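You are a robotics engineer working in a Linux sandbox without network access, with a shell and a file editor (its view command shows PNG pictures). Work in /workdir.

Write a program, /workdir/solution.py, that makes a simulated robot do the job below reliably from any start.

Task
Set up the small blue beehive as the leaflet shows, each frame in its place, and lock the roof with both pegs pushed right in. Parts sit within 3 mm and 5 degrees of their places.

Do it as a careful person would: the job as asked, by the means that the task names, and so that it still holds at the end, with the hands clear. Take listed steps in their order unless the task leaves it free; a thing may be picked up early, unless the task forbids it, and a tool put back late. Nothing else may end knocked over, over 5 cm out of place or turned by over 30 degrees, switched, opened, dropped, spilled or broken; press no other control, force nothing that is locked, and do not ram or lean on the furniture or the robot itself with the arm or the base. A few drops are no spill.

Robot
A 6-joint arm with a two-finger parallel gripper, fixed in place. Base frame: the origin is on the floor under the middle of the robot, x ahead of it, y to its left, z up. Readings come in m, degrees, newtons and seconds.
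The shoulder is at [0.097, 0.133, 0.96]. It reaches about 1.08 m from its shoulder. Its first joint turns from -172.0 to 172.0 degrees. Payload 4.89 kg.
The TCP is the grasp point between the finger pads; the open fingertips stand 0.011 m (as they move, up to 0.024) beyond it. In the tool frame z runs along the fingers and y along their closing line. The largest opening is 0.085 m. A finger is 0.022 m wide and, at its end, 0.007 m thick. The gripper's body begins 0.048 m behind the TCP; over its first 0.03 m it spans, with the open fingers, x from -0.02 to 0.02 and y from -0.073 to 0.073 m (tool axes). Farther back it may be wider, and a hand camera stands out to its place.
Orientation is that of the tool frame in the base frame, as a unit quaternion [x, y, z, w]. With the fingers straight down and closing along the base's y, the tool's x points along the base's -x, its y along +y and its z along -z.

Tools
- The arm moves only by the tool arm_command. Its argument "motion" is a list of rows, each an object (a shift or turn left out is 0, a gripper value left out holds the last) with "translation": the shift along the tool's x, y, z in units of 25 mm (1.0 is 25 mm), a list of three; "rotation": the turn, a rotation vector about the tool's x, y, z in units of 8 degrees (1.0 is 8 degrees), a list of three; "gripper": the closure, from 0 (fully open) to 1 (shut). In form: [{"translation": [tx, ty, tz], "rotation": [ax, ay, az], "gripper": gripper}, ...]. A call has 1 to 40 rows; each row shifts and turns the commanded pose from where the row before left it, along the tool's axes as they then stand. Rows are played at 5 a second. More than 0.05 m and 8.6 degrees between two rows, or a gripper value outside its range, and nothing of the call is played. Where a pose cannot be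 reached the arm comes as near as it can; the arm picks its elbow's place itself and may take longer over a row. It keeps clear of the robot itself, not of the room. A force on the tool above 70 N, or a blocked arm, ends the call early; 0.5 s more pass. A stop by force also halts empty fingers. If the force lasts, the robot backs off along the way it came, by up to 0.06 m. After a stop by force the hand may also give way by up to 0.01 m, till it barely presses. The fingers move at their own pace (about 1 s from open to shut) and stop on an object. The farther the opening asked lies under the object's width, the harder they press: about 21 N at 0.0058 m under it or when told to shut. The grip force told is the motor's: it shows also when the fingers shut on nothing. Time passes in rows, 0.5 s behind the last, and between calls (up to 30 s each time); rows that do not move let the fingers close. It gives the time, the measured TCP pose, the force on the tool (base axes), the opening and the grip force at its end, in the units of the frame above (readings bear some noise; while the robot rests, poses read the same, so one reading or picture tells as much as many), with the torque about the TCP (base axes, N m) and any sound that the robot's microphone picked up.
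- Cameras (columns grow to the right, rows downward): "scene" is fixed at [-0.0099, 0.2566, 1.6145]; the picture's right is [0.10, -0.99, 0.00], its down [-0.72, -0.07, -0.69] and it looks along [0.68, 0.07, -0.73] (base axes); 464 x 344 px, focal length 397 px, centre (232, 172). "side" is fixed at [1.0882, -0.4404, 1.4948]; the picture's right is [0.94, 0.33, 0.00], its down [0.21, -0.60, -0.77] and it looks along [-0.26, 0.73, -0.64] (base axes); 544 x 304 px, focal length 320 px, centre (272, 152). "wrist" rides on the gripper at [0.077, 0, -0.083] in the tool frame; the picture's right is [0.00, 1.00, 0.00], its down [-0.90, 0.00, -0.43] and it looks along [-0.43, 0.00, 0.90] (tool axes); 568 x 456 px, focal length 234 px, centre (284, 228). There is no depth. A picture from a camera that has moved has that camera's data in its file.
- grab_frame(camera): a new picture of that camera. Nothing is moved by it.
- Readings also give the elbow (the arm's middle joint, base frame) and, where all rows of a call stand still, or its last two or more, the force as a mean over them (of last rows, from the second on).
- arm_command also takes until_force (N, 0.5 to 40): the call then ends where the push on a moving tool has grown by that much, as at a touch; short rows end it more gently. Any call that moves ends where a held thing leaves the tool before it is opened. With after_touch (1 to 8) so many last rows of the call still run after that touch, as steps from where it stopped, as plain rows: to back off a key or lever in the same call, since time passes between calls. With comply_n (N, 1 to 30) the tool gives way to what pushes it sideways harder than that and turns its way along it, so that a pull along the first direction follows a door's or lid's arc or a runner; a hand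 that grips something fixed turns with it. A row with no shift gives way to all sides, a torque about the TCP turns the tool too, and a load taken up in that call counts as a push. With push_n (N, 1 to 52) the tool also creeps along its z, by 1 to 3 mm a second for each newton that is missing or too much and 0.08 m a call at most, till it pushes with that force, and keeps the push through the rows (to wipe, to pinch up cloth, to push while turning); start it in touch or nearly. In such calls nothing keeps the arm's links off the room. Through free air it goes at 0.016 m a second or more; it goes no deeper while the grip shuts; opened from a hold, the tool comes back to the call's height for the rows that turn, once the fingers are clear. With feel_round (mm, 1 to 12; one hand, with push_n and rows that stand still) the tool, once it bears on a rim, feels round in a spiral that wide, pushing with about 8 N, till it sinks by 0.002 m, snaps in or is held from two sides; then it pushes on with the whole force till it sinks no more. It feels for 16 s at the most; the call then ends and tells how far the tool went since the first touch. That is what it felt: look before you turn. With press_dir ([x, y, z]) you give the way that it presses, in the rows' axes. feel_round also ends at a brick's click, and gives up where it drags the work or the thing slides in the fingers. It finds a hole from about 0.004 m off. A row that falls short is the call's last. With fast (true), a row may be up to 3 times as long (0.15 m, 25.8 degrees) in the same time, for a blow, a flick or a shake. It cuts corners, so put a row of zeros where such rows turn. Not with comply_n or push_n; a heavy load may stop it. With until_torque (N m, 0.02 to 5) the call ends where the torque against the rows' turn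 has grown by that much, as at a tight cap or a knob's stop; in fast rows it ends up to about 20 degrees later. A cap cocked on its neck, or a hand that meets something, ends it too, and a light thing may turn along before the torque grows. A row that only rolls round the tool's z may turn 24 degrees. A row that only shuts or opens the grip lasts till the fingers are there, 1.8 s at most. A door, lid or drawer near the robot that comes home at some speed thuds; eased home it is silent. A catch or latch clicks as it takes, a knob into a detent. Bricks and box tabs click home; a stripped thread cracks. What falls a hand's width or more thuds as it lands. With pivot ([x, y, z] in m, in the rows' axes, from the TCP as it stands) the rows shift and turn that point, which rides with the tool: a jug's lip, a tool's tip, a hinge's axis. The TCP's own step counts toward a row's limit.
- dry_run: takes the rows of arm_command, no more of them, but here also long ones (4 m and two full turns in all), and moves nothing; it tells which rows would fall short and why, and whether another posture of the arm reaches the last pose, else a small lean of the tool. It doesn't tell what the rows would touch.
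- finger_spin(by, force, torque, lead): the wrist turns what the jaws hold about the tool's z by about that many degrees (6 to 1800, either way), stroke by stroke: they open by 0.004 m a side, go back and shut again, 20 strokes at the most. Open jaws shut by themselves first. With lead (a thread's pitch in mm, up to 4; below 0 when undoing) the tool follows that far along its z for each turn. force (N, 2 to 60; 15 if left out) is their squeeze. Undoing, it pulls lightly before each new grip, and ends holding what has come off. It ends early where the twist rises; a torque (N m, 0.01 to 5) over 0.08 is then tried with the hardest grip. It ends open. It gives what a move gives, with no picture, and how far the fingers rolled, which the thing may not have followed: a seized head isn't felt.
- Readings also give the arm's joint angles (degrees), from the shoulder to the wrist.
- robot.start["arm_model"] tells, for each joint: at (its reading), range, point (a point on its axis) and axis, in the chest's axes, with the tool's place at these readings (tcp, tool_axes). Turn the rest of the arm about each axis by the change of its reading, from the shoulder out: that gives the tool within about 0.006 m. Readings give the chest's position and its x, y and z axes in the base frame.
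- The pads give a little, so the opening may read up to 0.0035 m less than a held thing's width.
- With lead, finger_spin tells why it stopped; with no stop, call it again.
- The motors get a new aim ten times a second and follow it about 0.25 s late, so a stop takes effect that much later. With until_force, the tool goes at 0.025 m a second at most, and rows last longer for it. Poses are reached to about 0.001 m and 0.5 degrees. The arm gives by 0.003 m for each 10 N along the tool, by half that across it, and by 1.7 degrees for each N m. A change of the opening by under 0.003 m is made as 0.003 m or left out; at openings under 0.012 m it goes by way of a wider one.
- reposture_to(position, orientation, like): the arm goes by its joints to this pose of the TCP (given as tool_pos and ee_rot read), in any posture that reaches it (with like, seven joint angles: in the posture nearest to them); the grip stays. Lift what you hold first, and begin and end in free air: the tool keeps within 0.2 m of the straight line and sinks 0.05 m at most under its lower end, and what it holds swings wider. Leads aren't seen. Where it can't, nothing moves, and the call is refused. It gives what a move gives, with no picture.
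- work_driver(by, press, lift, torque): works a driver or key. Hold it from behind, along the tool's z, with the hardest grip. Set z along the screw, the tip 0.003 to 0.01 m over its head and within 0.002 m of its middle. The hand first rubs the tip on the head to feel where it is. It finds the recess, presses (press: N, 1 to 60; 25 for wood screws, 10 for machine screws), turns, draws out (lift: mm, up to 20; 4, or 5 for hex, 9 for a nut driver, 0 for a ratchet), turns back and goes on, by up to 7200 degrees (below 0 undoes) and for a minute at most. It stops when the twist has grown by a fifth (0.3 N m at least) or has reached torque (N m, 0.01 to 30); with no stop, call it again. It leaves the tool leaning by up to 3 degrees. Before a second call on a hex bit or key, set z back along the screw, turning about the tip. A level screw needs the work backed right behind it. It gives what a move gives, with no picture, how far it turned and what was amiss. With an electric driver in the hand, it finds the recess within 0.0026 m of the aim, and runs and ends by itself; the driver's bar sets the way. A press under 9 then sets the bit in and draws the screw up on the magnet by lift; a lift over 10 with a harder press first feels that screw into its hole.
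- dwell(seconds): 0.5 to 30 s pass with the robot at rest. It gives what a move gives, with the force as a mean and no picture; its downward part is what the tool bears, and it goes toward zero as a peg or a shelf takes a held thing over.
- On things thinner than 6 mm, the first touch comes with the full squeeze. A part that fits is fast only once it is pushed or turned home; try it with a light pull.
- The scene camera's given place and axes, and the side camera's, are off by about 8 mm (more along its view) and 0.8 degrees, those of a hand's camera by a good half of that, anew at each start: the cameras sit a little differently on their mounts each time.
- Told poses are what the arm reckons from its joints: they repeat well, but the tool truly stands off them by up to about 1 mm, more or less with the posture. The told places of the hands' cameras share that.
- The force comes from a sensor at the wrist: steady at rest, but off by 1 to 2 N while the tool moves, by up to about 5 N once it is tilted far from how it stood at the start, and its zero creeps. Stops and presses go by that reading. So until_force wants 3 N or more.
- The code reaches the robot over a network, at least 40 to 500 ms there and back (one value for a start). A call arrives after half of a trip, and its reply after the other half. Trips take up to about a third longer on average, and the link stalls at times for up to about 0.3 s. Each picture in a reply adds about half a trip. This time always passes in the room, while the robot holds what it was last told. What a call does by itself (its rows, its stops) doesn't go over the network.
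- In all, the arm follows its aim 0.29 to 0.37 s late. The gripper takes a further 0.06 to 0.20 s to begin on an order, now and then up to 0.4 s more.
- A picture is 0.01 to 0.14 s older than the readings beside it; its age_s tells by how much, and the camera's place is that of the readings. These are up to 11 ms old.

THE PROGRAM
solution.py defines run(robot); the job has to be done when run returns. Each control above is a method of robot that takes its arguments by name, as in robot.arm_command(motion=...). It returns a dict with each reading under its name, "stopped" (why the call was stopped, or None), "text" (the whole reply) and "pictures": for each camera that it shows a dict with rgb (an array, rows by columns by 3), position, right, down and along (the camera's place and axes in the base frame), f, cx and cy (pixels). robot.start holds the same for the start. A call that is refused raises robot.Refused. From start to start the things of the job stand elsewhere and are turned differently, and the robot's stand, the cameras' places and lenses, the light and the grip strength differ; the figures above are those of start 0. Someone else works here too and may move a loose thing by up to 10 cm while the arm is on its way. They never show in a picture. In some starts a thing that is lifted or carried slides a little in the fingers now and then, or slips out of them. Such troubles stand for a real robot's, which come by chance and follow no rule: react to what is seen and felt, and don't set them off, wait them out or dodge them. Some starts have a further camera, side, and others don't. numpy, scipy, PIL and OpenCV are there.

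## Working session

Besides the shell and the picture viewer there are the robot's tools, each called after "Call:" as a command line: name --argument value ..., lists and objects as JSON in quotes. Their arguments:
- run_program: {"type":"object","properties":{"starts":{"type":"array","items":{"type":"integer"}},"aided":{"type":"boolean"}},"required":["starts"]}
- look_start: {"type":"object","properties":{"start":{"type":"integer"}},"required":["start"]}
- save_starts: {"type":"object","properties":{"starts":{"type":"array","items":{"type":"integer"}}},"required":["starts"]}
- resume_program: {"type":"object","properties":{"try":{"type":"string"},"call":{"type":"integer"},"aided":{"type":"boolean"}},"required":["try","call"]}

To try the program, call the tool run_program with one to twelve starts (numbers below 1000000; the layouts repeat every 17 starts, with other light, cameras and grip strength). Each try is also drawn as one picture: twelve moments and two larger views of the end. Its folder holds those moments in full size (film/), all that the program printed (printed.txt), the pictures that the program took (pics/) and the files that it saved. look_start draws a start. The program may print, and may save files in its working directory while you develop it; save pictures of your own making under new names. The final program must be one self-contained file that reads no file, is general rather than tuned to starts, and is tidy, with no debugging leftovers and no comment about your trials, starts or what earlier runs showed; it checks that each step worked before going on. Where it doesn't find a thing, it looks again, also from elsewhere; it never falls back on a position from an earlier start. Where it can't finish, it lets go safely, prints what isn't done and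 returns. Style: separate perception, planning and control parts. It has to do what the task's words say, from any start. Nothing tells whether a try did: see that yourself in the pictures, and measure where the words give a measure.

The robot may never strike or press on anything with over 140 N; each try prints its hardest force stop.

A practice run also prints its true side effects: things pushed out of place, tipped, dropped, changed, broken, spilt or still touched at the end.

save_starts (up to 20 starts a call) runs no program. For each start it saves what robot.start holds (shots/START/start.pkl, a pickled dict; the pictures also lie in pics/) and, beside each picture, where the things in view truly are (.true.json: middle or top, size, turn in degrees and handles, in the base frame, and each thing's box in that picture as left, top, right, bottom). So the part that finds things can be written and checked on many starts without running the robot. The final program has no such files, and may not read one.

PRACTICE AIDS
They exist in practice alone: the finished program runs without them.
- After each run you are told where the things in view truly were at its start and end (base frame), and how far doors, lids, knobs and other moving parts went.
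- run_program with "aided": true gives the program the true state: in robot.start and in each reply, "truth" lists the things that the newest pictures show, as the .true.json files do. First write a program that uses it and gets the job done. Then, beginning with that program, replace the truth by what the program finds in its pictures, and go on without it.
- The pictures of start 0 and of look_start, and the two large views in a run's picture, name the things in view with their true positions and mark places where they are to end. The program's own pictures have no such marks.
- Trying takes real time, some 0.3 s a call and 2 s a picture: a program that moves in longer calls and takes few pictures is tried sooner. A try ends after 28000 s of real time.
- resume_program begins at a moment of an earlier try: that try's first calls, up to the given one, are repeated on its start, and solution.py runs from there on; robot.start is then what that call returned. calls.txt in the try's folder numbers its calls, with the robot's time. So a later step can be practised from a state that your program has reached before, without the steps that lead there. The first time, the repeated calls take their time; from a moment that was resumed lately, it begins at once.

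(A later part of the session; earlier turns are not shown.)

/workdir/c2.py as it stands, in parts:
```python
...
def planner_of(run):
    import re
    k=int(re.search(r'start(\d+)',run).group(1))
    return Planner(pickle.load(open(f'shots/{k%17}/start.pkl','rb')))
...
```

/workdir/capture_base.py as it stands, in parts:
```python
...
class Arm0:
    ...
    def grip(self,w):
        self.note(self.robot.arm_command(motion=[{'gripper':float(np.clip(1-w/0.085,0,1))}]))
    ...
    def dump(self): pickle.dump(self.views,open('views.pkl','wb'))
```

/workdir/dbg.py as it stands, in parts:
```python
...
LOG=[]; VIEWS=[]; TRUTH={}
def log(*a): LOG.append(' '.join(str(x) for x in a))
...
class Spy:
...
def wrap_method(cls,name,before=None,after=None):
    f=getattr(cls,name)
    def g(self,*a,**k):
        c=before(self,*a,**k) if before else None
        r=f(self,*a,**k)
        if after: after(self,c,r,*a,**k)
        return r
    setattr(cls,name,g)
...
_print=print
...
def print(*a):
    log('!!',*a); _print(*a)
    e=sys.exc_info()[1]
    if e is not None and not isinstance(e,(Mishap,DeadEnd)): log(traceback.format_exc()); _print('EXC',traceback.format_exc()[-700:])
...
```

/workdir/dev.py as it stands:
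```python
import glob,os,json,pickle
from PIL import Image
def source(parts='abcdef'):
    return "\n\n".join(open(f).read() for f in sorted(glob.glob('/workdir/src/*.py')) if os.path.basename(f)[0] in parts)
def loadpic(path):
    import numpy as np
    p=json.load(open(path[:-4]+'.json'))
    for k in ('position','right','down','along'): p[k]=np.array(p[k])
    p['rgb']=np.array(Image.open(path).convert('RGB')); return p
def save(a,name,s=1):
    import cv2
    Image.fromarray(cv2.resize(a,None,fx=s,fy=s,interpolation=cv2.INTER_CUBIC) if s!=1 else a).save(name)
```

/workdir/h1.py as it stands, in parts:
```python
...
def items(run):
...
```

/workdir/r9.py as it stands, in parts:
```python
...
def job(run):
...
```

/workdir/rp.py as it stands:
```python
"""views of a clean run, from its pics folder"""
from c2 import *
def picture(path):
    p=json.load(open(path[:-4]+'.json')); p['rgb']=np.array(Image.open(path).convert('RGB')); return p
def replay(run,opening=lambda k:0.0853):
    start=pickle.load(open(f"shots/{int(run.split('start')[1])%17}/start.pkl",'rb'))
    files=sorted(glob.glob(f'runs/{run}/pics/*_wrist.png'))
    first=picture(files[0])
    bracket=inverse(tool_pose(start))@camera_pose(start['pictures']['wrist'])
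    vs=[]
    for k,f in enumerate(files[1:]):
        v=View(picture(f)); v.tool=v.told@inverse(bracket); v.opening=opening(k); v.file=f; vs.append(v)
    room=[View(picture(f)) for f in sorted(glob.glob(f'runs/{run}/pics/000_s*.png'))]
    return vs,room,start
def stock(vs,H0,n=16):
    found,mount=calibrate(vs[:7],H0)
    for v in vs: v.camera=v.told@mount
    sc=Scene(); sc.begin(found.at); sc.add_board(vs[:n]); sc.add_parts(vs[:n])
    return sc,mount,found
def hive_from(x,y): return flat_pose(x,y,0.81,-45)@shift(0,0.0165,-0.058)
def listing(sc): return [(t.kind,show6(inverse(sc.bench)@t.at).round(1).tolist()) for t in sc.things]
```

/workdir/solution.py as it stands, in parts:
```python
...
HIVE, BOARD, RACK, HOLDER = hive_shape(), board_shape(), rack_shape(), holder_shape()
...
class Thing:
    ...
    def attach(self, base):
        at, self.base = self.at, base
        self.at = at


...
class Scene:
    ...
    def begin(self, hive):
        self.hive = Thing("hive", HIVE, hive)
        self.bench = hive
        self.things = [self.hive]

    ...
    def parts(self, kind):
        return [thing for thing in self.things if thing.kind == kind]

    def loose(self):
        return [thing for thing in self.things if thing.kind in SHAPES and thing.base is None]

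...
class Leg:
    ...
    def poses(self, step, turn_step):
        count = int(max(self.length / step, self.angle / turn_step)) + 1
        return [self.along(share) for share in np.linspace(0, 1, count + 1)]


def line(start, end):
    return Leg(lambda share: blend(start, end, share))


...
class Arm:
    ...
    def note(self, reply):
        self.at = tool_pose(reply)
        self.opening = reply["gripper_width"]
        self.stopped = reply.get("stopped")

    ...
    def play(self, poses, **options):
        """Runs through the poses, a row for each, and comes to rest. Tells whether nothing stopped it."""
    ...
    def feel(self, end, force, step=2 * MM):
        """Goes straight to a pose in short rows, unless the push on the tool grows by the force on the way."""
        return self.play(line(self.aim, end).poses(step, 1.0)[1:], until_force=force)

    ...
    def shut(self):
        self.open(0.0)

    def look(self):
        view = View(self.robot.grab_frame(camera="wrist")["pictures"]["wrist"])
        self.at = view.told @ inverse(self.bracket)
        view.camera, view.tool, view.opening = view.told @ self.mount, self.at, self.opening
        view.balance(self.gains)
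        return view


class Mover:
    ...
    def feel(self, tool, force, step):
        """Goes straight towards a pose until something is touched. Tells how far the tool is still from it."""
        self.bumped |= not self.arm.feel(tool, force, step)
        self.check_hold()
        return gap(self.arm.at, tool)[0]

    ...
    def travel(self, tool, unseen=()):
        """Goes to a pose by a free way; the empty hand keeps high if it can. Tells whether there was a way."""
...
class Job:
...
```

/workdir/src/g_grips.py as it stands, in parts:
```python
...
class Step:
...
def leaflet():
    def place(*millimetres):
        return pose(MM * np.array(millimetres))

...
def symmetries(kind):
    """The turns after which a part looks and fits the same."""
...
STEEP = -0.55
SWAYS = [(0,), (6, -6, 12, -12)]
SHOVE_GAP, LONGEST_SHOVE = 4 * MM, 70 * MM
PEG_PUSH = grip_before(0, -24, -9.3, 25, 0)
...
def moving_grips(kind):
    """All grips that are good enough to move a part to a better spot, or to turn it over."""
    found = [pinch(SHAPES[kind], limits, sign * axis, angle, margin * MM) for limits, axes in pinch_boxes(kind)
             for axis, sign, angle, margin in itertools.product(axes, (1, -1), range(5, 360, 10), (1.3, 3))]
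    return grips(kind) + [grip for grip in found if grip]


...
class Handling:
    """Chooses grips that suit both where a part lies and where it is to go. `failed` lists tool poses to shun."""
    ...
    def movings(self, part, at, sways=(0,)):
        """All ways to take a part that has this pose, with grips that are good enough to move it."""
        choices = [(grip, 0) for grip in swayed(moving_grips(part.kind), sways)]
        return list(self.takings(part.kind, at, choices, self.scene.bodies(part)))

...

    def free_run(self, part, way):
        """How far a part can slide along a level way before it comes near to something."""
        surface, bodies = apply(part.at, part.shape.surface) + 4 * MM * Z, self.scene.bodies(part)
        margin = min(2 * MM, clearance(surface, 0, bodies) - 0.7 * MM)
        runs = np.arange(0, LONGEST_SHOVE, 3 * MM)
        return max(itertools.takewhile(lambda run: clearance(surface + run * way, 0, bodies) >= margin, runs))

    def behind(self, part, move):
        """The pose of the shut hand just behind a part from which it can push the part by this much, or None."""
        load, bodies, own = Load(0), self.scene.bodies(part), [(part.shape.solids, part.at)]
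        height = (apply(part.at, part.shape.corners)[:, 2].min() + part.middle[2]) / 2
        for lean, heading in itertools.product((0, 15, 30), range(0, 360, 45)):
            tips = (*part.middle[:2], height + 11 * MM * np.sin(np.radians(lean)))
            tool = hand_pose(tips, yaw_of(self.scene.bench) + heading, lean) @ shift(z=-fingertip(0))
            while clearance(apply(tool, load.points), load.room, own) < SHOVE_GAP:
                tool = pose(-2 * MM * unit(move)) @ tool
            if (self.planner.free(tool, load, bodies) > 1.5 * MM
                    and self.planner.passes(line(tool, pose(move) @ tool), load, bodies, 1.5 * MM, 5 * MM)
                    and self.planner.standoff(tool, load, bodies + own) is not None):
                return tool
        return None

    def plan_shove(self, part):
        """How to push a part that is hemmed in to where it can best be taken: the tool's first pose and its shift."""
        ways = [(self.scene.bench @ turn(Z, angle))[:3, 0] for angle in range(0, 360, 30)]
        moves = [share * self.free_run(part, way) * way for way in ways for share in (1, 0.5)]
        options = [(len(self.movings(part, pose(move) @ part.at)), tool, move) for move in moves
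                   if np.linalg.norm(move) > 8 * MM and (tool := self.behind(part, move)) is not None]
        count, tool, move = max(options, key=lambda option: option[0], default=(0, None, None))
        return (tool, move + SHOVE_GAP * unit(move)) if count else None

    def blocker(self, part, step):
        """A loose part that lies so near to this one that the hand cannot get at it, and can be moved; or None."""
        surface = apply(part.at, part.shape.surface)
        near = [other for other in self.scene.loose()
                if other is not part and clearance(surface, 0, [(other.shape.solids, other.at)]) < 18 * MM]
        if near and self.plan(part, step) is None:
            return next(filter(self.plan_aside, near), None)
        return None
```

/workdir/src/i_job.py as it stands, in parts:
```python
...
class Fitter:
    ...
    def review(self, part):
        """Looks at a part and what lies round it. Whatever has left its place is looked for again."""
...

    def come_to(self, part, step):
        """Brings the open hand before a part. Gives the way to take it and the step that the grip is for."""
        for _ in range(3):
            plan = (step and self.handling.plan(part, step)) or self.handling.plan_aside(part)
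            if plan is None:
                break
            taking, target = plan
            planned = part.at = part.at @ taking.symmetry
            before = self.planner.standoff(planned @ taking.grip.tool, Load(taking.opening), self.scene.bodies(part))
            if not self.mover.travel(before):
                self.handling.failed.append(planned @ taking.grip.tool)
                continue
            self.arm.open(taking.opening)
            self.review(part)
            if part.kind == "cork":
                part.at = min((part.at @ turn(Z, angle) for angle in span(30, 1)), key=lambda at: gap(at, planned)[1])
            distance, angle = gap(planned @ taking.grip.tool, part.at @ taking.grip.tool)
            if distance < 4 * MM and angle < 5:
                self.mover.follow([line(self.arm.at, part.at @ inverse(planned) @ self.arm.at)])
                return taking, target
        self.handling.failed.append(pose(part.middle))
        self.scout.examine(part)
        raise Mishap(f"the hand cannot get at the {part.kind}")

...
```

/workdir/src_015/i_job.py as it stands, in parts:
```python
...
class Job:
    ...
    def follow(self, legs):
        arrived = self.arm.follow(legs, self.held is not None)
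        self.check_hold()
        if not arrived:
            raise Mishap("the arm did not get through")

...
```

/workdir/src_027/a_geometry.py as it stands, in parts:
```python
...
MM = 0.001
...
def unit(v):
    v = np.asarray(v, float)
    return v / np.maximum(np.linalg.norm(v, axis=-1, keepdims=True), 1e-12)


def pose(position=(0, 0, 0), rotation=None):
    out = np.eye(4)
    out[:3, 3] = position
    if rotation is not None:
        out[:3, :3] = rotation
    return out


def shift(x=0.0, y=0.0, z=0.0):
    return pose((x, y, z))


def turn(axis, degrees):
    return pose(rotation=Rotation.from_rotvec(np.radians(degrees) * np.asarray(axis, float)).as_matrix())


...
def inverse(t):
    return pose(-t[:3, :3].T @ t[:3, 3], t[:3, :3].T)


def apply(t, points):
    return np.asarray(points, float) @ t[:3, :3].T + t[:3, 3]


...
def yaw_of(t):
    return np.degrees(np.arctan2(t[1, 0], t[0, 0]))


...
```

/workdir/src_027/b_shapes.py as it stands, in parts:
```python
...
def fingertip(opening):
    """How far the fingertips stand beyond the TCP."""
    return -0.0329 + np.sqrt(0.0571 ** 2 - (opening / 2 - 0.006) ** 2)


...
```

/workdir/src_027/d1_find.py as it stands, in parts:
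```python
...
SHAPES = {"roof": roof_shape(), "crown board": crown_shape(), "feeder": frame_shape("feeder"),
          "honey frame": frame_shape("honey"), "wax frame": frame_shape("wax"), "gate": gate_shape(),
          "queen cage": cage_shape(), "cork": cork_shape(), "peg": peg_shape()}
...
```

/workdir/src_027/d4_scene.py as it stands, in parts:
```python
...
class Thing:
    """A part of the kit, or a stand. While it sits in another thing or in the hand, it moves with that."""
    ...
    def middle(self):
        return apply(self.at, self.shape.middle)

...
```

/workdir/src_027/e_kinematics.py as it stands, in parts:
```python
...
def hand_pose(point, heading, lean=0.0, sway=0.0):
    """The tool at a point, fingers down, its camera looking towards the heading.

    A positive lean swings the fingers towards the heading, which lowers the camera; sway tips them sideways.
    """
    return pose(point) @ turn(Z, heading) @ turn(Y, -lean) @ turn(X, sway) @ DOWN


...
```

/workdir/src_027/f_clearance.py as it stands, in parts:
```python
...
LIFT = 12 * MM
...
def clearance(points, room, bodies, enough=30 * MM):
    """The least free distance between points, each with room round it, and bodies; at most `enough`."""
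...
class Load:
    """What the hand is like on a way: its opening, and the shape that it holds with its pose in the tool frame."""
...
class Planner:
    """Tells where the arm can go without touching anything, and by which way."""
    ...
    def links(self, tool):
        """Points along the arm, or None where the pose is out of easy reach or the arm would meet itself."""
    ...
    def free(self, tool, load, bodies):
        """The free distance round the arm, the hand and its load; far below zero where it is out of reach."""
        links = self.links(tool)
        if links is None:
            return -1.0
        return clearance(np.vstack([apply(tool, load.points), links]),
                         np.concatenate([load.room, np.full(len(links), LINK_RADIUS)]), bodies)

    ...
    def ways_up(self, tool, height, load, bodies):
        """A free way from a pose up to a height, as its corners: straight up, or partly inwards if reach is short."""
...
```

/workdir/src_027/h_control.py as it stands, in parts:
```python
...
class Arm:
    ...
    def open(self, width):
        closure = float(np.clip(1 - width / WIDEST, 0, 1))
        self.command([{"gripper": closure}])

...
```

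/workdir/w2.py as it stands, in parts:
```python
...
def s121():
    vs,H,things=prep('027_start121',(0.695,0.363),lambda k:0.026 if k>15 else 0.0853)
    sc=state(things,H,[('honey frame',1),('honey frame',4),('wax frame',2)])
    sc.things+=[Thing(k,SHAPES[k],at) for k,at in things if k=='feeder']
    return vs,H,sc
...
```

```bash
cd /workdir && cat > w5.py <<'E'
from w2 import *
vs,H,sc=s121(); t=Thing('wax frame',SHAPES['wax frame'],pickle.load(open('w3.pkl','rb'))); sc.things.append(t)
pl=planner_of('027_start121'); h=Handling(pl,sc); way=H[:3,0]
def who(tool,load): return [(x.kind,round(1000*f,1)) for x in sc.things if x is not t and (f:=pl.free(tool,load,[(x.shape.solids,x.at)]))<0.003]
for d in range(0,34,4):
    at=pose(d*MM*way)@t.at
    print(d,[[ (np.round((inverse(H)@at@k.symmetry@k.grip.tool)[:3,2],2).tolist(),round(k.opening*1000)) for k in h.movings(t,at,s)][:3] for s in SWAYS])
part=t; move=0.03*way
load, bodies, own = Load(0), sc.bodies(part), [(part.shape.solids, part.at)]
height = (apply(part.at, part.shape.corners)[:, 2].min() + part.middle[2]) / 2
for lean, heading in itertools.product((0, 15, 30), range(0, 360, 45)):
    tips = (*part.middle[:2], height + 11 * MM * np.sin(np.radians(lean)))
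    tool = hand_pose(tips, yaw_of(H) + heading, lean) @ shift(z=-fingertip(0))
    while clearance(apply(tool, load.points), load.room, own) < SHOVE_GAP: tool = pose(-2 * MM * unit(move)) @ tool
    print(lean,heading,(apply(inverse(H),tool[:3,3])*1000).round(),pl.links(tool) is not None and (who(tool,load),who(pose(move)@tool,load)))
E
python w5.py
```

```text
0 [[], []]
4 [[], []]
8 [[], []]
12 [[], []]
16 [[], []]
20 [[], []]
24 [[], []]
28 [[], []]
32 [[([-0.02, -0.28, -0.96], 21)], []]
0 0 [-237.   33.   30.] ([('feeder', np.float64(-7.2))], [])
0 45 [-241.   33.   30.] ([('feeder', np.float64(-14.6))], [])
0 90 [-241.   33.   30.] ([('feeder', np.float64(-14.5))], [('feeder', np.float64(0.9))])
0 135 [-241.   33.   30.] ([('feeder', np.float64(-14.5))], [])
0 180 [-237.   33.   30.] ([('feeder', np.float64(-7.2))], [])
0 225 [-241.   33.   30.] ([('feeder', np.float64(-14.5))], [])
0 270 [-241.   33.   30.] False
0 315 [-241.   33.   30.] ([('feeder', np.float64(-14.6))], [])
15 0 [-243.   33.   32.] ([('rack', np.float64(1.0)), ('feeder', np.float64(-14.7))], [('rack', np.float64(1.0)), ('feeder', np.float64(-5.2))])
15 45 [-246.   29.   32.] ([('rack', np.float64(-7.3)), ('feeder', np.float64(-14.9))], [('rack', np.float64(-7.3)), ('feeder', np.float64(-6.7))])
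15 90 [-241.   27.   32.] ([('rack', np.float64(1.3)), ('feeder', np.float64(-14.5))], [('rack', np.float64(1.3)), ('feeder', np.float64(0.2))])
15 135 [-239.   29.   32.] ([('rack', np.float64(-4.1)), ('feeder', np.float64(-7.4))], [('hive', np.float64(-7.5)), ('rack', np.float64(0.8))])
15 180 [-235.   33.   32.] ([('rack', np.float64(2.7))], [('hive', np.float64(-10.6)), ('honey frame', np.float64(0.6))])
15 225 [-239.   38.   32.] ([('rack', np.float64(-5.0)), ('feeder', np.float64(-7.3))], [('rack', np.float64(-5.0))])
15 270 [-241.   39.   32.] False
15 315 [-246.   38.   32.] ([('rack', np.float64(-6.7)), ('feeder', np.float64(-15.0))], [('rack', np.float64(-7.2)), ('feeder', np.float64(-6.7))])
30 0 [-249.   33.   32.] ([('rack', np.float64(-0.6)), ('feeder', np.float64(-18.1))], [('rack', np.float64(-0.6)), ('feeder', np.float64(-21.9))])
30 45 [-248.   25.   32.] ([('rack', np.float64(-11.4)), ('feeder', np.float64(-21.9))], [('rack', np.float64(-11.4)), ('feeder', np.float64(-19.1))])
30 90 [-241.   21.   32.] ([('rack', np.float64(-14.7)), ('feeder', np.float64(-14.3))], [('rack', np.float64(-14.7)), ('feeder', np.float64(-1.6))])
30 135 [-237.   25.   32.] ([('hive', np.float64(-1.9)), ('rack', np.float64(-11.3)), ('feeder', np.float64(2.7))], [('hive', np.float64(-10.6)), ('rack', np.float64(-9.7)), ('honey frame', np.float64(-7.7))])
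30 180 [-233.   33.   32.] ([('hive', np.float64(-9.5)), ('rack', np.float64(-0.6))], [('hive', np.float64(-10.7)), ('rack', np.float64(1.4)), ('honey frame', np.float64(-11.9))])
30 225 [-237.   42.   32.] ([('rack', np.float64(-13.5)), ('feeder', np.float64(2.8))], [('rack', np.float64(-9.5))])
30 270 [-241.   45.   32.] False
30 315 [-248.   42.   32.] ([('rack', np.float64(-13.5)), ('feeder', np.float64(-21.9))], [('rack', np.float64(-13.5)), ('feeder', np.float64(-19.1))])
```

```bash
cd /workdir && cat src/e_kinematics.py; cat q7.py r1.py | head -60; sed -n 95,135p runs/027_start121/calls.txt
```

```text
# ======================================================================================
# Planning: reach
# ======================================================================================

DOWN = np.diag([-1.0, 1.0, -1.0, 1.0])


def hand_pose(point, heading, lean=0.0, sway=0.0):
    """The tool at a point, fingers down, its camera looking towards the heading.

    A positive lean swings the fingers towards the heading, which lowers the camera; sway tips them sideways.
    """
    return pose(point) @ turn(Z, heading) @ turn(Y, -lean) @ turn(X, sway) @ DOWN


class Kinematics:
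    """The arm's measures, and its joint angles for a tool pose (elbow up, wrist not flipped)."""

    def __init__(self, start):
        model = start["arm_model"]
        chest = pose(start["chest position"], np.array(start["chest axes"]).T)
        foot, _, _, elbow, wrist, hub, _ = apply(chest, model["point"])
        tcp = apply(chest, model["tcp"])
        side = chest[:3, :3] @ model["axis"][1]
        fingers = chest[:3, :3] @ model["axis"][6]

        def in_plane(v):
            return np.linalg.norm(v - (v @ side) * side)

        self.foot = foot
        self.upper, self.fore = in_plane(elbow - foot), in_plane(wrist - elbow)
        self.fore_offset, self.offset = (wrist - foot) @ side, (hub - foot) @ side
        self.hand = (tcp - hub) @ fingers
        self.link = np.linalg.norm(tcp - self.hand * fingers - hub)

    def wrist_axes(self, point, fingers):
        """The wrist's centre, the normal of the arm's plane, and the direction of the link before the wrist."""
        centre = point - self.hand * fingers
        out = centre - self.foot
        swing = np.arctan2(out[1], out[0]) - np.arcsin(min(1.0, self.offset / np.hypot(*out[:2])))
        side = np.array([-np.sin(swing), np.cos(swing), 0.0])
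        return centre, side, unit(np.cross(fingers, side))

    def roll(self, tool):
        """The last joint's angle."""
        link = self.wrist_axes(tool[:3, 3], tool[:3, 2])[2]
        return np.degrees(np.arctan2(link @ tool[:3, 1], -link @ tool[:3, 0]))

    def rolled(self, point, fingers, roll):
        """The tool pose with the fingers this way and the last joint at this angle."""
        link = self.wrist_axes(point, fingers)[2]
        return pose(point, np.column_stack([-link, np.cross(fingers, -link), fingers])) @ turn(Z, roll)

    def solve(self, tool):
        """The six joint angles and points along the arm's outer links, or None if out of reach."""
        fingers = tool[:3, 2]
        centre, side, link = self.wrist_axes(tool[:3, 3], fingers)
        ahead = np.cross(side, Z)
        hub = centre - self.link * link
        out, up = (hub - self.foot) @ ahead, (hub - self.foot)[2]
        cosine = (out ** 2 + up ** 2 - self.upper ** 2 - self.fore ** 2) / (2 * self.upper * self.fore)
        if abs(cosine) > 1:
            return None
        bend = np.arccos(cosine)
        lift = np.arctan2(out, up) - np.arctan2(self.fore * np.sin(bend), self.upper + self.fore * cosine)
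        pitch = np.arctan2(link @ ahead, link[2])
        pitch += 2 * np.pi * (pitch < -np.pi / 2)
        joints = np.degrees([np.arctan2(ahead[1], ahead[0]), lift, bend, lift + bend + np.pi / 2 - pitch,
                             np.pi / 2 - np.arcsin(fingers @ side), np.radians(self.roll(tool))])
        wrist = hub - (self.offset - self.fore_offset) * side
        elbow = self.foot + self.upper * (np.sin(lift) * ahead + np.cos(lift) * Z) + self.fore_offset * side
        links = [centre + 0.03 * fingers, centre - 0.02 * fingers, hub, hub - 0.02 * link, (hub + wrist) / 2, wrist,
                 *(wrist + share * (elbow - wrist) for share in (0.15, 0.3, 0.5, 0.75))]
        return joints, np.array(links)

    def swing(self, start, end, share):
        """A pose on the way round the robot's foot, with the last joint turning evenly and so within its range."""
        ends = np.array([start[:3, 3], end[:3, 3]]) - self.foot
        radii, angles = np.hypot(ends[:, 0], ends[:, 1]), np.arctan2(ends[:, 1], ends[:, 0])
        weights = np.array([1 - share, share])
        radius, angle = weights @ radii, weights @ angles
        point = self.foot + [radius * np.cos(angle), radius * np.sin(angle), weights @ ends[:, 2]]
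        fingers = unit(sum(weight * turn(Z, np.degrees(angle - own))[:3, :3] @ tool[:3, 2]
                           for weight, own, tool in zip(weights, angles, (start, end))))
        return self.rolled(point, fingers, weights @ [self.roll(start), self.roll(end)])
import glob,re,collections,sys
import numpy as np
C=collections.defaultdict(collections.Counter); lefts=collections.defaultdict(list)
for f in sorted(sum((glob.glob(f'runs/{r}_*/log.txt') for r in sys.argv[1:]),[])):
    t=open(f).read()
    for blk in t.split('== ')[1:]:
        name=blk.split(' in ')[0].split(' on ')[0].split(' #')[0]
        if 'let_go' not in blk and 'does not go in' not in blk: continue
        n=blk.count('FAILED'); C[name][n]+=1
        if n>=3: print(f[5:16],name,n,[re.findall(r'left=\[(\S+) (\S+) (\S+)',l)[0] for l in blk.split('\n') if 'feel False' in l][:n])
for k,c in C.items(): print(k,sorted(c.items()))
from c2 import *
import sys
# truth offsets of the final parts relative to the hive
for f in sorted(glob.glob('runs/%s*/views.pkl'%sys.argv[1])):
    d=pickle.load(open(f,'rb')); last={}
    for r in d['views']:
        for o in r['truth'] or []:
            if o['name'] in ('hive body','hive roof','crown board','entrance gate','cork bung','queen cage'): last[o['name']]=o
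    if 'hive body' not in last: continue
    H=truth_pose(last['hive body']); out=[]
    for n in ('hive roof','crown board','entrance gate','cork bung','queen cage'):
        o=last[n]; p=apply(inverse(H),o['centre'])*1000
        out.append(f"{n[:5]} {p[0]:5.1f} {p[1]:5.1f} {p[2]:5.1f} y{o['yaw']:.0f} t{o['tilt']}")
    print(f[5:16],last['hive body']['yaw'],' | '.join(out))
95 228.4 s grab_frame
96 230.3 s arm_command
97 232.6 s arm_command
98 235.3 s arm_command
99 236.8 s arm_command
100 238.9 s arm_command
101 241.1 s arm_command
102 241.4 s grab_frame
103 245.8 s arm_command
104 246.1 s grab_frame
105 253.4 s arm_command
106 253.7 s grab_frame
107 258.2 s arm_command
108 258.5 s grab_frame
109 266.3 s arm_command
110 266.6 s grab_frame
111 279.5 s arm_command
112 279.8 s grab_frame
113 286.0 s arm_command
114 286.2 s grab_frame
115 294.9 s arm_command
116 295.2 s grab_frame
117 304.5 s arm_command
118 304.9 s grab_frame
119 311.0 s arm_command
120 311.3 s grab_frame
121 319.9 s arm_command
122 320.2 s grab_frame
123 325.8 s arm_command
124 326.1 s grab_frame
125 330.6 s arm_command
126 330.9 s grab_frame
127 338.0 s arm_command
128 338.3 s grab_frame
129 343.0 s arm_command
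130 344.3 s arm_command
131 344.6 s grab_frame
132 346.5 s arm_command
133 351.4 s arm_command
134 351.6 s grab_frame
135 353.5 s arm_command
```

Call:
save_starts --starts '[121,123]'

```text
shots/121: start.pkl, pics/000_scene.true.json, pics/000_wrist.true.json, pics/000_side.true.json
shots/123: start.pkl, pics/000_scene.true.json, pics/000_wrist.true.json, pics/000_side.true.json
```

```bash
cd /workdir && cat > mk.py <<'E'
"""dev: build a solution.py that resumes with a given scene:  make(run, scene, body)"""
import pickle,base64,numpy as np,re
from dev import source
def make(run,sc,mount,placed,body):
    st=pickle.load(open(f"shots/{run.split('start')[1]}/start.pkl",'rb'))
    st={k:v for k,v in st.items() if k!='pictures'}|{'pictures':{'wrist':{k:v for k,v in st['pictures']['wrist'].items() if k!='rgb'}}}
    def plain(o):
        if isinstance(o,dict): return {k:plain(v) for k,v in o.items()}
        if isinstance(o,(list,tuple,np.ndarray)): return [plain(v) for v in o]
        return o.item() if isinstance(o,np.generic) else o
    data=plain(dict(start=st,bench=sc.bench,mount=mount,things=[(t.kind,t.at,t.base is not None) for t in sc.things],placed=placed))
    s=source('abcdefghi')+open('dbg.py').read()+f'\nDATA={data!r}\n'+'''
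def run(robot):
    global JOB
    spy=Spy(robot); spy.start=DATA['start']; JOB=job=Job(spy); arm=job.mover.arm
    arm.note(robot.start); arm.aim=arm.at; arm.mount=np.array(DATA['mount']); sc=job.scene; sc.begin(np.array(DATA['bench'])); sc.things=[]
    ALL=dict(SHAPES,hive=HIVE,board=BOARD,rack=RACK,holder=HOLDER)
    sc.things=[Thing(k,ALL[k],np.array(at)) for k,at,b in DATA['things']]; sc.hive=sc.parts('hive')[0]
    for t,(k,at,b) in zip(sc.things,DATA['things']):
        if b: t.attach(sc.hive)
    for n in DATA['placed']:
        st=job.steps[n]; st.part=min(sc.parts(st.kind),key=lambda t:np.linalg.norm((t.at-sc.hive.at@st.place)[:3,3]))
    try: trial(job,arm,job.mover,job.scout,job.fitter,sc,sc.bench)
    except Exception: _print(traceback.format_exc()[-1200:])
    open('log.txt','w').write('\\n'.join(LOG)+'\\n')
    pickle.dump(dict(views=VIEWS,hive=JOB.scene.bench,mount=JOB.mover.arm.mount),open('views.pkl','wb'))
def trial(job,arm,mover,scout,fitter,sc,H):
'''+body
    compile(s,'solution.py','exec'); open('solution.py','w').write(s)
E
cat > w6.py <<'E'
from w2 import *
from mk import make
vs,H,sc=s121(); t=Thing('wax frame',SHAPES['wax frame'],pickle.load(open('w3.pkl','rb'))); sc.things.append(t)
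mount=pickle.load(open('cache_027_start121.pkl','rb'))[1]
make('027_start121',sc,mount,[0,1,2,3],'''
    t=[p for p in sc.loose() if p.kind=='wax frame'][0]
    def where(): return (apply(inverse(H),apply(arm.at,(0,0,fingertip(0))))*1000).round(1), np.round(arm.robot.last['force'],1)
    def true():
        arm.look(); return [(o['centre'],o['yaw']) for o in arm.robot.last['truth'] if 'wax' in o['name'] and o['centre'][2]<0.8]
    arm.shut()
    tool=hand_pose(apply(H,(-0.185,0.031,0.05)),yaw_of(H)+180,0)@shift(z=-fingertip(0))
    print(mover.travel(tool),where(),true())
    arm.feel(shift(z=-0.045)@tool,4,0.002); print('touch',where())
    arm.play([shift(z=-0.002)@arm.aim]); print('press',where())
    for k in range(3):
        arm.play(line(arm.aim,pose(0.006*H[:3,0])@arm.aim).poses(0.002,1)[1:]); print('drag',where(),true())
    arm.play([shift(z=0.02)@arm.aim]); print('up',where(),true())
''')
E
python w6.py
```

```text
(no output)
```

Call:
resume_program --try "027_start121" --call 238 --aided true

```text
start 121: the program ran to its end; ended at 729 s after 13 calls; force stops 0; side effects: none; picture: runs/029_start121/film.png
truly, at the start (base frame, m): red-marked honey frame middle [0.501, 0.623, 0.806], turned -45.0 degrees; pale wax frame middle [0.599, 0.525, 0.806], turned -45.0 degrees; pale wax frame middle [0.469, 0.655, 0.806], turned -45.0 degrees; red-marked honey frame middle [0.566, 0.558, 0.806], turned -45.0 degrees; frame feeder middle [0.534, 0.59, 0.806], turned -45.0 degrees; entrance gate middle [0.819, 0.065, 0.778], turned -45.0 degrees; crown board middle [0.328, 0.506, 0.766], turned -44.0 degrees; queen cage middle [0.909, 0.039, 0.779], turned -35.0 degrees; cork bung middle [0.774, 0.107, 0.763], turned 136.0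 degrees; hive roof middle [0.911, 0.254, 0.811], turned -143.0 degrees; roof peg middle [0.628, 0.173, 0.76], turned 93.0 degrees; roof peg middle [0.739, 0.143, 0.76], turned 3.0 degrees
truly, at the end (base frame, m): red-marked honey frame middle [0.733, 0.349, 0.819], turned -45.0 degrees; pale wax frame middle [0.617, 0.513, 0.762], turned -44.0 degrees; pale wax frame middle [0.681, 0.401, 0.819], turned -45.0 degrees; red-marked honey frame middle [0.656, 0.426, 0.819], turned -45.0 degrees; frame feeder middle [0.534, 0.59, 0.806], turned -45.0 degrees; entrance gate middle [0.657, 0.324, 0.79], turned -45.0 degrees; crown board middle [0.328, 0.506, 0.766], turned -44.0 degrees; queen cage middle [0.909, 0.039, 0.779], turned -35.0 degrees; cork bung middle [0.774, 0.107, 0.763], turned 136.0 degrees; hive roof middle [0.911, 0.254, 0.811], turned -143.0 degrees; roof peg middle [0.628, 0.173, 0.76], turned 93.0 degrees; roof peg middle [0.739, 0.143, 0.76], turned 3.0 degrees; hive body middle [0.695, 0.363, 0.81], turned -45.0 degrees; hive board middle [0.668, 0.336, 0.791], turned -45.0 degrees
True (array([-185.7,   29.7,   49.7]), array([0. , 0.6, 0.1])) [([0.604, 0.525, 0.762], -44.0)]
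touch (array([-185.9,   29.7,   19.1]), array([-0.1,  0.2,  0.6]))
press (array([-185.9,   29.8,   19. ]), array([-0.9, -0.5,  4.3]))
drag (array([-179.8,   29.9,   19.1]), array([-1.8,  2.1,  3.6])) [([0.609, 0.521, 0.762], -44.0)]
drag (array([-174.1,   30.1,   19. ]), array([-1.2,  2.2,  3.9])) [([0.613, 0.517, 0.762], -44.0)]
drag (array([-168.1,   30. ,   19.1]), array([-2.1,  1.6,  3.7])) [([0.617, 0.513, 0.762], -44.0)]
up (array([-167.1,   29.3,   37. ]), array([ 0.4,  0.5, -0.4])) [([0.617, 0.513, 0.762], -44.0)]
```

```bash
cd /workdir && cat > w5.py <<'E'
from w2 import *
vs,H,sc=s121(); t=Thing('wax frame',SHAPES['wax frame'],pickle.load(open('w3.pkl','rb'))); sc.things.append(t)
pl=Planner(pickle.load(open('shots/121/start.pkl','rb'))); h=Handling(pl,sc); way=H[:3,0]
def who(tool,load): return [(x.kind,round(float(1000*f),1)) for x in sc.things if x is not t and (f:=pl.free(tool,load,[(x.shape.solids,x.at)]))<0.0008]
for d in (16,28):
  at=pose(d*MM*way)@t.at; print('d',d); seen=set()
  for sym in symmetries(t.kind):
    for g in moving_grips(t.kind):
        tool=at@sym@g.tool; L=inverse(H)@tool
        key=(round(L[1,3],1),round(L[1,2],2),np.sign(L[1,0]))
        if tool[2,2]<STEEP and g.width<0.015 and key not in seen and L[1,0]*1>0:
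            seen.add(key)
            print((apply(L,(0,0,fingertip(g.width)))*1000).round(),'z',L[:3,2],'cost %.1f'%g.cost,pl.links(tool) is not None and who(tool,Load(g.width+0.006)), )
print(sorted({(round(float((inverse(H)@t.at@g.tool)[1,0]),1)) for g in moving_grips(t.kind)}))
print([(round(float(np.degrees(np.arctan2(g.tool[1,2],-g.tool[0,2])))),round(g.cost,1)) for g in moving_grips(t.kind) if g.width<0.015][:60])
E
python w5.py
```

```text
d 16
[-126.  -28.    6.] z [-0.02  0.07 -1.  ] cost 2.8 [('hive', -17.6), ('rack', -8.3), ('honey frame', -11.7)]
[-126.  -28.    8.] z [-0.02  0.24 -0.97] cost 3.0 [('hive', -18.5), ('rack', -9.2), ('honey frame', -9.3)]
[-126.  -27.   10.] z [-0.02  0.4  -0.92] cost 3.2 [('hive', -18.5), ('rack', -4.8), ('honey frame', -7.5)]
[-126.  -26.   11.] z [-0.02  0.56 -0.83] cost 3.4 [('hive', -9.4), ('rack', -0.9), ('honey frame', -2.2)]
[-126.  -25.   13.] z [-0.02  0.69 -0.72] cost 3.4 [('hive', -9.9), ('honey frame', 0.4)]
[-126.  -24.   14.] z [-0.02  0.81 -0.59] cost 3.4 False
[-127.   91.   11.] z [-0.   -0.83 -0.56] cost 3.4 False
[-127.   92.   10.] z [-0.01 -0.72 -0.69] cost 3.4 False
[-127.   94.    9.] z [-0.01 -0.59 -0.81] cost 3.4 False
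[-127.   95.    7.] z [-0.01 -0.44 -0.9 ] cost 3.2 False
[-128.   95.    5.] z [-0.02 -0.28 -0.96] cost 3.0 [('rack', -5.4)]
[-128.   95.    3.] z [-0.02 -0.11 -0.99] cost 2.8 [('hive', -2.6), ('rack', -7.7)]
d 28
[-114.  -28.    6.] z [-0.02  0.07 -1.  ] cost 2.8 [('hive', -26.3), ('rack', -4.0), ('honey frame', -12.8)]
[-114.  -28.    8.] z [-0.02  0.24 -0.97] cost 3.0 [('hive', -27.6), ('rack', -0.9), ('honey frame', -12.7)]
[-114.  -27.   10.] z [-0.02  0.4  -0.92] cost 3.2 [('hive', -27.5), ('honey frame', -12.3)]
[-114.  -26.   11.] z [-0.02  0.56 -0.83] cost 3.4 [('hive', -13.3), ('honey frame', -8.8)]
[-114.  -25.   13.] z [-0.02  0.69 -0.72] cost 3.4 [('hive', -10.0), ('honey frame', -6.1)]
[-114.  -24.   14.] z [-0.02  0.81 -0.59] cost 3.4 False
[-115.   91.   11.] z [-0.   -0.83 -0.56] cost 3.4 False
[-115.   92.   10.] z [-0.01 -0.72 -0.69] cost 3.4 False
[-115.   94.    9.] z [-0.01 -0.59 -0.81] cost 3.4 False
[-115.   95.    7.] z [-0.01 -0.44 -0.9 ] cost 3.2 False
[-116.   95.    5.] z [-0.02 -0.28 -0.96] cost 3.0 [('rack', 0.2)]
[-116.   95.    3.] z [-0.02 -0.11 -0.99] cost 2.8 [('hive', -2.6), ('rack', -5.0)]
[-1.0, -0.9, -0.8, -0.7, -0.6, -0.4, -0.3, -0.2, -0.1, 0.1, 0.2, 0.3, 0.4, 0.6, 0.7, 0.8, 0.9, 1.0]
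[(-95, np.float64(2.8)), (-105, np.float64(2.7)), (-105, np.float64(3.0)), (-115, np.float64(3.3)), (-125, np.float64(3.4)), (-135, np.float64(3.4)), (-145, np.float64(3.4)), (-155, np.float64(3.2)), (-165, np.float64(3.0)), (-175, np.float64(2.8)), (-5, np.float64(2.8)), (-15, np.float64(3.0)), (-25, np.float64(3.2)), (-35, np.float64(3.4)), (-45, np.float64(3.4)), (-55, np.float64(3.4)), (-65, np.float64(3.3)), (-75, np.float64(2.7)), (-75, np.float64(3.0)), (-85, np.float64(2.8)), (-85, np.float64(2.8)), (-75, np.float64(2.7)), (-75, np.float64(3.0)), (-65, np.float64(3.3)), (-55, np.float64(3.4)), (-45, np.float64(3.4)), (-35, np.float64(3.4)), (-25, np.float64(3.2)), (-15, np.float64(3.0)), (-5, np.float64(2.8)), (-175, np.float64(2.8)), (-165, np.float64(3.0)), (-155, np.float64(3.2)), (-145, np.float64(3.4)), (-135, np.float64(3.4)), (-125, np.float64(3.4)), (-115, np.float64(3.3)), (-105, np.float64(2.7)), (-105, np.float64(3.0)), (-95, np.float64(2.8))]
```

```bash
cd /workdir && python - <<'E'
p='src/g_grips.py'; s=open(p).read()
a=s.index('    def free_run('); b=s.index('    def blocker(')
s=s[:a]+'''    def free_run(self, part, way):
        """How far a part can slide along a level way before it touches something."""
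        surface, bodies = apply(part.at, part.shape.surface) + 4 * MM * Z, self.scene.bodies(part)
        margin = min(0, clearance(surface, 0, bodies) - 0.7 * MM)
        runs = np.arange(0, LONGEST_DRAG, 1.5 * MM)
        return max(itertools.takewhile(lambda run: clearance(surface + run * way, 0, bodies) >= margin, runs))

    def pressing(self, part, move):
        """A pose of the shut hand on top of a part from which it can drag the part by this much, or None."""
        load, bodies, own = Load(0), self.scene.bodies(part), [(part.shape.solids, part.at)]
        ends = [share * part.shape.radius * unit(move) for share in (0, 0.3, -0.3)]
        for lean, end, heading in itertools.product((0, 15, 30), ends, range(0, 360, 45)):
            tool = hand_pose(part.middle + end, yaw_of(self.scene.bench) + heading, lean) @ shift(z=-fingertip(0))
            while clearance(apply(tool, load.points), load.room, own) < 0:
                tool = shift(z=1 * MM) @ tool
            poses = line(tool, pose(move) @ tool).poses(5 * MM, 1)
            if (all(self.planner.free(at, load, bodies) > 2 * MM for at in poses)
                    and all(self.planner.ways_up(at, at[2, 3] + 0.1, load, bodies) for at in (poses[0], poses[-1]))):
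                return tool
        return None

    def plan_drag(self, part):
        """How to drag a part that is hemmed in to where most grips reach it: the tool's pose and its shift; or None."""
        ways = [(self.scene.bench @ turn(Z, angle))[:3, 0] for angle in range(0, 360, 30)]
        runs = [(self.free_run(part, way), way) for way in ways]
        moves = [share * run * way for run, way in runs for share in (1, 0.6, 0.3) if share * run > 4 * MM]
        counts = [sum(len(self.movings(part, pose(move) @ part.at, sways)) / len(sways) ** 2 for sways in SWAYS)
                  for move in moves]
        for count, move in sorted(zip(counts, moves), key=lambda pair: -pair[0]):
            if count and (tool := self.pressing(part, move)) is not None:
                return tool, move
        return None

'''+s[b:]
s=s.replace('SHOVE_GAP, LONGEST_SHOVE = 4 * MM, 70 * MM','LONGEST_DRAG = 70 * MM')
open(p,'w').write(s)
p='src/i_job.py'; s=open(p).read()
s=s.replace('''    def come_to(self, part, step):''','''    def drag(self, part, tool, move):
        """Presses lightly on a part with the shut fingers, and draws it over the ground."""
        self.arm.shut()
        if self.mover.travel(shift(z=LIFT) @ tool):
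            self.review(part)
            self.mover.feel(shift(z=-6 * MM) @ tool, 4, 2 * MM)
            self.mover.feel(shift(z=-2.5 * MM) @ self.arm.aim, 12, 1 * MM)
            self.mover.feel(pose(move) @ self.arm.aim, 8, 3 * MM)
            self.mover.follow([line(self.arm.at, shift(z=LIFT) @ self.arm.at)])
            part.at = pose((self.arm.at - tool)[:3, 3] * (1, 1, 0)) @ part.at

    def come_to(self, part, step):''')
s=s.replace('''            if plan is None:
                break
            taking, target = plan
''','''            if plan is None:
                if dragging := self.handling.plan_drag(part):
                    self.drag(part, *dragging)
                break
            taking, target = plan
''')
open(p,'w').write(s)
E
cat > w4.py <<'E'
from w2 import *
def tm(f,*a):
    t=time.time(); r=f(*a); print('  ',f.__name__,'%.1fs'%(time.time()-t)); return r
def dplan(r,H): return r and (r[1].name,r[1].place[2,:3].round(2),'w',r[0].grip.width,'tool z',)
vs,H,sc=s121(); t=Thing('wax frame',SHAPES['wax frame'],pickle.load(open('w3.pkl','rb'))); sc.things.append(t)
h=Handling(Planner(pickle.load(open('shots/121/start.pkl','rb'))),sc); step=leaflet()[4]
r=tm(h.plan_drag,t); print(r and (inverse(H)@r[0],H[:3,:3].T@r[1]*1000))
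t.at=pose(r[1])@t.at
print([len(h.movings(t,t.at,s)) for s in SWAYS])
print(dplan(tm(h.plan,t,step),H)); r=tm(h.plan_aside,t); print(dplan(r,H))
E
python w4.py
cat > w6.py <<'E'
from w2 import *
from mk import make
vs,H,sc=s121(); t=Thing('wax frame',SHAPES['wax frame'],pickle.load(open('w3.pkl','rb'))); sc.things.append(t)
mount=pickle.load(open('cache_027_start121.pkl','rb'))[1]
make('027_start121',sc,mount,[0,1,2,3],'''
    job.steps=job.steps[:6]; job.lock=lambda: setattr(job,'locked',True)
    job.run()
''')
E
python w6.py; cat >> dbg.py <<'E'
wrap_method(Handling,'plan_drag',after=lambda self,c,r,part: log('   plan_drag',r and (self.scene.bench[:3,:3].T@r[1]*1000).round()))
wrap_method(Handling,'plan_aside',after=lambda self,c,r,part: log('   plan aside',r and f'z{r[1].place[2,2]:.1f} cost {r[0].cost:.1f} w{r[0].grip.width*1000:.0f} open{r[0].opening*1000:.0f}'))
E
python w6.py
```

```text
   plan_drag 22.5s
(array([[-1.  ,  0.  , -0.  , -0.18],
       [-0.  ,  1.  ,  0.  ,  0.03],
       [ 0.  ,  0.  , -1.  ,  0.05],
       [ 0.  ,  0.  ,  0.  ,  1.  ]]), array([33., -0.,  0.]))
[1, 0]
   plan 5.2s
None
   plan_aside 0.6s
('wax frame on the board', array([-1.,  0.,  0.]), 'w', np.float64(0.012), 'tool z')
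```

Call:
resume_program --try "027_start121" --call 238 --aided true

```text
start 121: the program ran to its end; ended at 1478 s after 236 calls; force stops 0; side effects: none; picture: runs/030_start121/film.png
truly, at the start (base frame, m): red-marked honey frame middle [0.501, 0.623, 0.806], turned -45.0 degrees; pale wax frame middle [0.599, 0.525, 0.806], turned -45.0 degrees; pale wax frame middle [0.469, 0.655, 0.806], turned -45.0 degrees; red-marked honey frame middle [0.566, 0.558, 0.806], turned -45.0 degrees; frame feeder middle [0.534, 0.59, 0.806], turned -45.0 degrees; entrance gate middle [0.819, 0.065, 0.778], turned -45.0 degrees; crown board middle [0.328, 0.506, 0.766], turned -44.0 degrees; queen cage middle [0.909, 0.039, 0.779], turned -35.0 degrees; cork bung middle [0.774, 0.107, 0.763], turned 136.0 degrees; hive roof middle [0.911, 0.254, 0.811], turned -143.0 degrees; roof peg middle [0.628, 0.173, 0.76], turned 93.0 degrees; roof peg middle [0.739, 0.143, 0.76], turned 3.0 degrees
truly, at the end (base frame, m): red-marked honey frame middle [0.733, 0.349, 0.819], turned -45.0 degrees; pale wax frame middle [0.708, 0.374, 0.819], turned -45.0 degrees; pale wax frame middle [0.681, 0.401, 0.819], turned -45.0 degrees; red-marked honey frame middle [0.656, 0.426, 0.819], turned -45.0 degrees; frame feeder middle [0.758, 0.323, 0.819], turned -45.0 degrees; entrance gate middle [0.657, 0.324, 0.79], turned -45.0 degrees; crown board middle [0.328, 0.506, 0.766], turned -44.0 degrees; queen cage middle [0.909, 0.039, 0.779], turned -35.0 degrees; cork bung middle [0.774, 0.107, 0.763], turned 136.0 degrees; hive roof middle [0.911, 0.254, 0.811], turned -143.0 degrees; roof peg middle [0.628, 0.173, 0.76], turned 93.0 degrees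; roof peg middle [0.739, 0.143, 0.76], turned 3.0 degrees; hive body middle [0.695, 0.363, 0.81], turned -45.0 degrees; hive board middle [0.668, 0.336, 0.791], turned -45.0 degrees
wax frame in slot 3: the hand cannot get at the wax frame
wax frame in slot 3: the wax frame slipped out
the hive is set up and locked
```

```bash
cd /workdir && grep -v "track \|trim\|feel True" runs/030_start121/log.txt | cut -c1-190 | head -90
```

```text
== wax frame in slot 3 #0 t=0
   plan None
   plan aside None
   plan_drag [33. -0.  0.]
   #1 shut 0.0
   #4 stopped=stopped in row 11: the force on the tool changed by as much as was asked; the commanded pose now lies on the row's line, as far along as the tool got F=[-0.3  0.3  0.7] M=[-0.0
   #4 feel False left=[-0.4 0.7 2.7 -0.1 0.0 -0.0] F=[-0.3  0.3  0.7] M=[-0.05 -0.01  0.04]
   refit wax frame v[1, 2, 3] True d=[-0.3 -1.6 0.7 1.3 -0.0 0.0] 0.72/428 0.76/418 0.64/347 0.64/347 0.76/418 0.76/418 0.74/358
!! wax frame in slot 3: the hand cannot get at the wax frame
== wax frame in slot 3 #13 t=775
   plan None
   plan aside z0.0 cost 8.4 w13 open22
   #20 shut 12.1
   track_held wax frame v6 firm d=[0.0 -0.1 0.2 -0.1 -0.0 0.1] 0.73/127 0.76/128 0.36/138 0.60/129 0.51/129 0.51/129 0.51/129
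   #29 stopped=stopped in row 19: the force on the tool changed by as much as was asked; the commanded pose now lies on the row's line, as far along as the tool got F=[-0.6 -0.3  0.7] M=[ 0.
   #29 feel False left=[1.0 0.1 6.5 0.1 -0.1 0.0] F=[-0.6 -0.3  0.7] M=[ 0.01 -0.01  0.  ]
   let_go False off=[0.2 0.2 0.8 -0.5 -0.0 -0.0]
== wax frame in slot 3 #32 t=842
   plan wax frame on the board z-0.2 cost 3.6 w12 open26 at [-223.6 -165.0 10.1 127.1 0.5 -127.1]
   #39 shut 12.1
   track_held wax frame v10 SLID [0.5 -7.3 -0.7 0.5 0.0 0.1] d=[0.5 -7.3 -0.7 0.5 0.0 0.1] 0.42/138 0.72/136 0.72/137 0.75/136 0.64/136 0.65/139 0.58/139
   track_held wax frame v11 firm d=[0.0 0.0 -0.0 0.0 0.1 -0.0] 0.77/136 0.68/136 0.74/136 0.73/136 0.62/137 0.63/139 0.65/138
   #46 stopped=stopped in row 22: the force on the tool changed by as much as was asked; the commanded pose now lies on the row's line, as far along as the tool got F=[-1.6  1.2  2.5] M=[0.0
   #46 feel False left=[-0.4 0.6 1.3 -0.2 -0.1 0.4] F=[-1.6  1.2  2.5] M=[0.05 0.   0.  ]
   refit wax frame v[13, 14, 15] False d=[0.0 0.0 0.0 0.0 0.0 0.0] 0.15/594 0.20/594 0.22/592 0.22/592 0.20/595 0.20/595
   stray wax frame v[16, 17, 18, 19, 20] near [-180. -165.] None
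   stray wax frame v[21, 22, 23, 24, 25] near [-220. -140.] None
   stray wax frame v[26, 27, 28, 29, 30] near [   0. -140.] [-189. -171.   59.] tilt 82
   refit wax frame v[26, 27, 28, 29, 30, 31, 32, 33] True d=[-1.7 3.7 0.2 0.4 -0.4 3.6] 0.57/1364 0.85/1398 0.54/1347 0.54/1347 0.85/1398 0.85/1398 0.85/1373
   let_go False off=[0.0 0.0 0.0 0.0 0.0 0.0]
== wax frame in slot 3 #91 t=1047
   plan wax frame on the board z1.0 cost 1.6 w22 open36 at [-187.3 -213.3 61.5 0.2 116.9 -136.1]
   #98 shut 21.9
   track_held wax frame v36 firm d=[0.2 -0.1 0.1 -0.1 0.0 -0.0] 0.79/53 0.82/60 0.83/60 0.85/60 0.68/66 0.68/66 0.94/63
   #104 stopped=stopped in row 19: the force on the tool changed by as much as was asked; the commanded pose now lies on the row's line, as far along as the tool got F=[-0.2  3.8  0.1] M=[-0
   #104 feel False left=[-4.5 0.2 4.4 -0.3 -0.0 0.0] F=[-0.2  3.8  0.1] M=[-0.34  0.04  0.39]
   let_go False off=[-0.5 1.0 0.1 -0.0 -0.0 0.2]
== wax frame in slot 3 #107 t=1099
   plan wax frame in slot 3 z1.0 cost 0.6 w22 open36 at [-180.8 -163.9 84.3 0.0 0.0 0.1]
   #116 shut 21.9
   #118 stopped=stopped in row 18: the held thing left the tool; the commanded pose is now the measured one F=[ 0.1 -0.2 -0.7] M=[0.01 0.02 0.02] w=0.0 {}
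   #118 follow False left=[-35.3 -52.5 1.0 0.2 -0.1 -0.1]
!! wax frame in slot 3: the wax frame slipped out
   recover held=wax frame holds=False part [-53. -35. 174.]
   stray wax frame v[41, 42, 43, 44, 45] near [-53. -35.] None
   stray wax frame v[46, 47, 48, 49, 50] near [   0. -140.] None
   stray wax frame v[51, 52, 53, 54, 55] near [-0. 90.] None
   stray wax frame v[56, 57, 58, 59, 60] near [-220. -140.] None
   stray wax frame v[61, 62, 63, 64, 65] near [-220.   90.] [-85. -63. 158.] tilt 1
   refit wax frame v[61, 62, 63, 64, 65, 66, 67, 68] True d=[-0.1 -0.0 -0.0 -0.0 -0.0 0.2] 0.79/1382 0.79/1390 0.45/1602 0.45/1602 0.78/1390 0.78/1390 0.78/1311
== wax frame in slot 3 #178 t=1348
   plan wax frame in slot 3 z1.0 cost 0.6 w22 open36 at [-84.5 -63.4 200.7 -0.2 1.0 -153.7]
   #193 shut 21.9
   track_held wax frame v75 firm d=[0.3 0.1 0.1 0.1 0.0 0.2] 0.61/97 0.79/103 0.80/105 0.74/87 0.79/103 0.79/103 0.79/87 0.73/86 0.84/103
   track_held wax frame v76 firm d=[-0.2 -0.2 -0.2 -0.2 -0.0 -0.1] 0.59/88 0.88/89 0.83/87 0.85/86 0.88/89 0.83/89 0.83/89 0.86/90 0.83/89
   track_placed wax frame v[77] True d=[0.5 -1.5 5.7 -3.8 0.1 0.2] 0.62/96 0.96/98 0.96/98 0.90/94 0.90/94
   track_placed wax frame v[77, 78, 79, 80] True d=[-0.2 1.7 -5.9 3.9 0.1 0.0] 0.74/514 0.80/511 0.72/513 0.73/511 0.56/556
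   let_go True off=[0.4 -0.2 -0.3 0.1 0.3 0.2]
== feeder in slot 5 #212 t=1426
   plan feeder in slot 5 z1.0 cost 3.0 w22 open36 at [-275.0 30.2 97.4 0.0 0.0 0.0]
   #219 shut 21.9
   track_held feeder v83 SLID [0.0 -0.3 -3.2 2.6 -0.0 0.0] d=[0.0 -0.3 -3.2 2.6 -0.0 0.0] 0.75/91 0.87/93 0.63/81 0.86/93 0.87/93 0.87/93 0.90/80
   track_held feeder v84 firm d=[-0.0 0.0 0.0 -0.0 -0.0 0.0] 0.88/80 0.89/80 0.77/82 0.65/81
   track_held feeder v85 firm d=[-0.1 0.1 0.0 0.0 0.0 -0.1] 0.84/80 0.95/80 0.61/79 0.61/82
   track_placed feeder v[86] True d=[-0.1 -0.7 -0.5 -0.0 -0.1 -0.0] 0.91/96
   let_go True off=[-0.1 -0.7 -0.5 -0.0 -0.1 -0.0]
!! the hive is set up and locked
```

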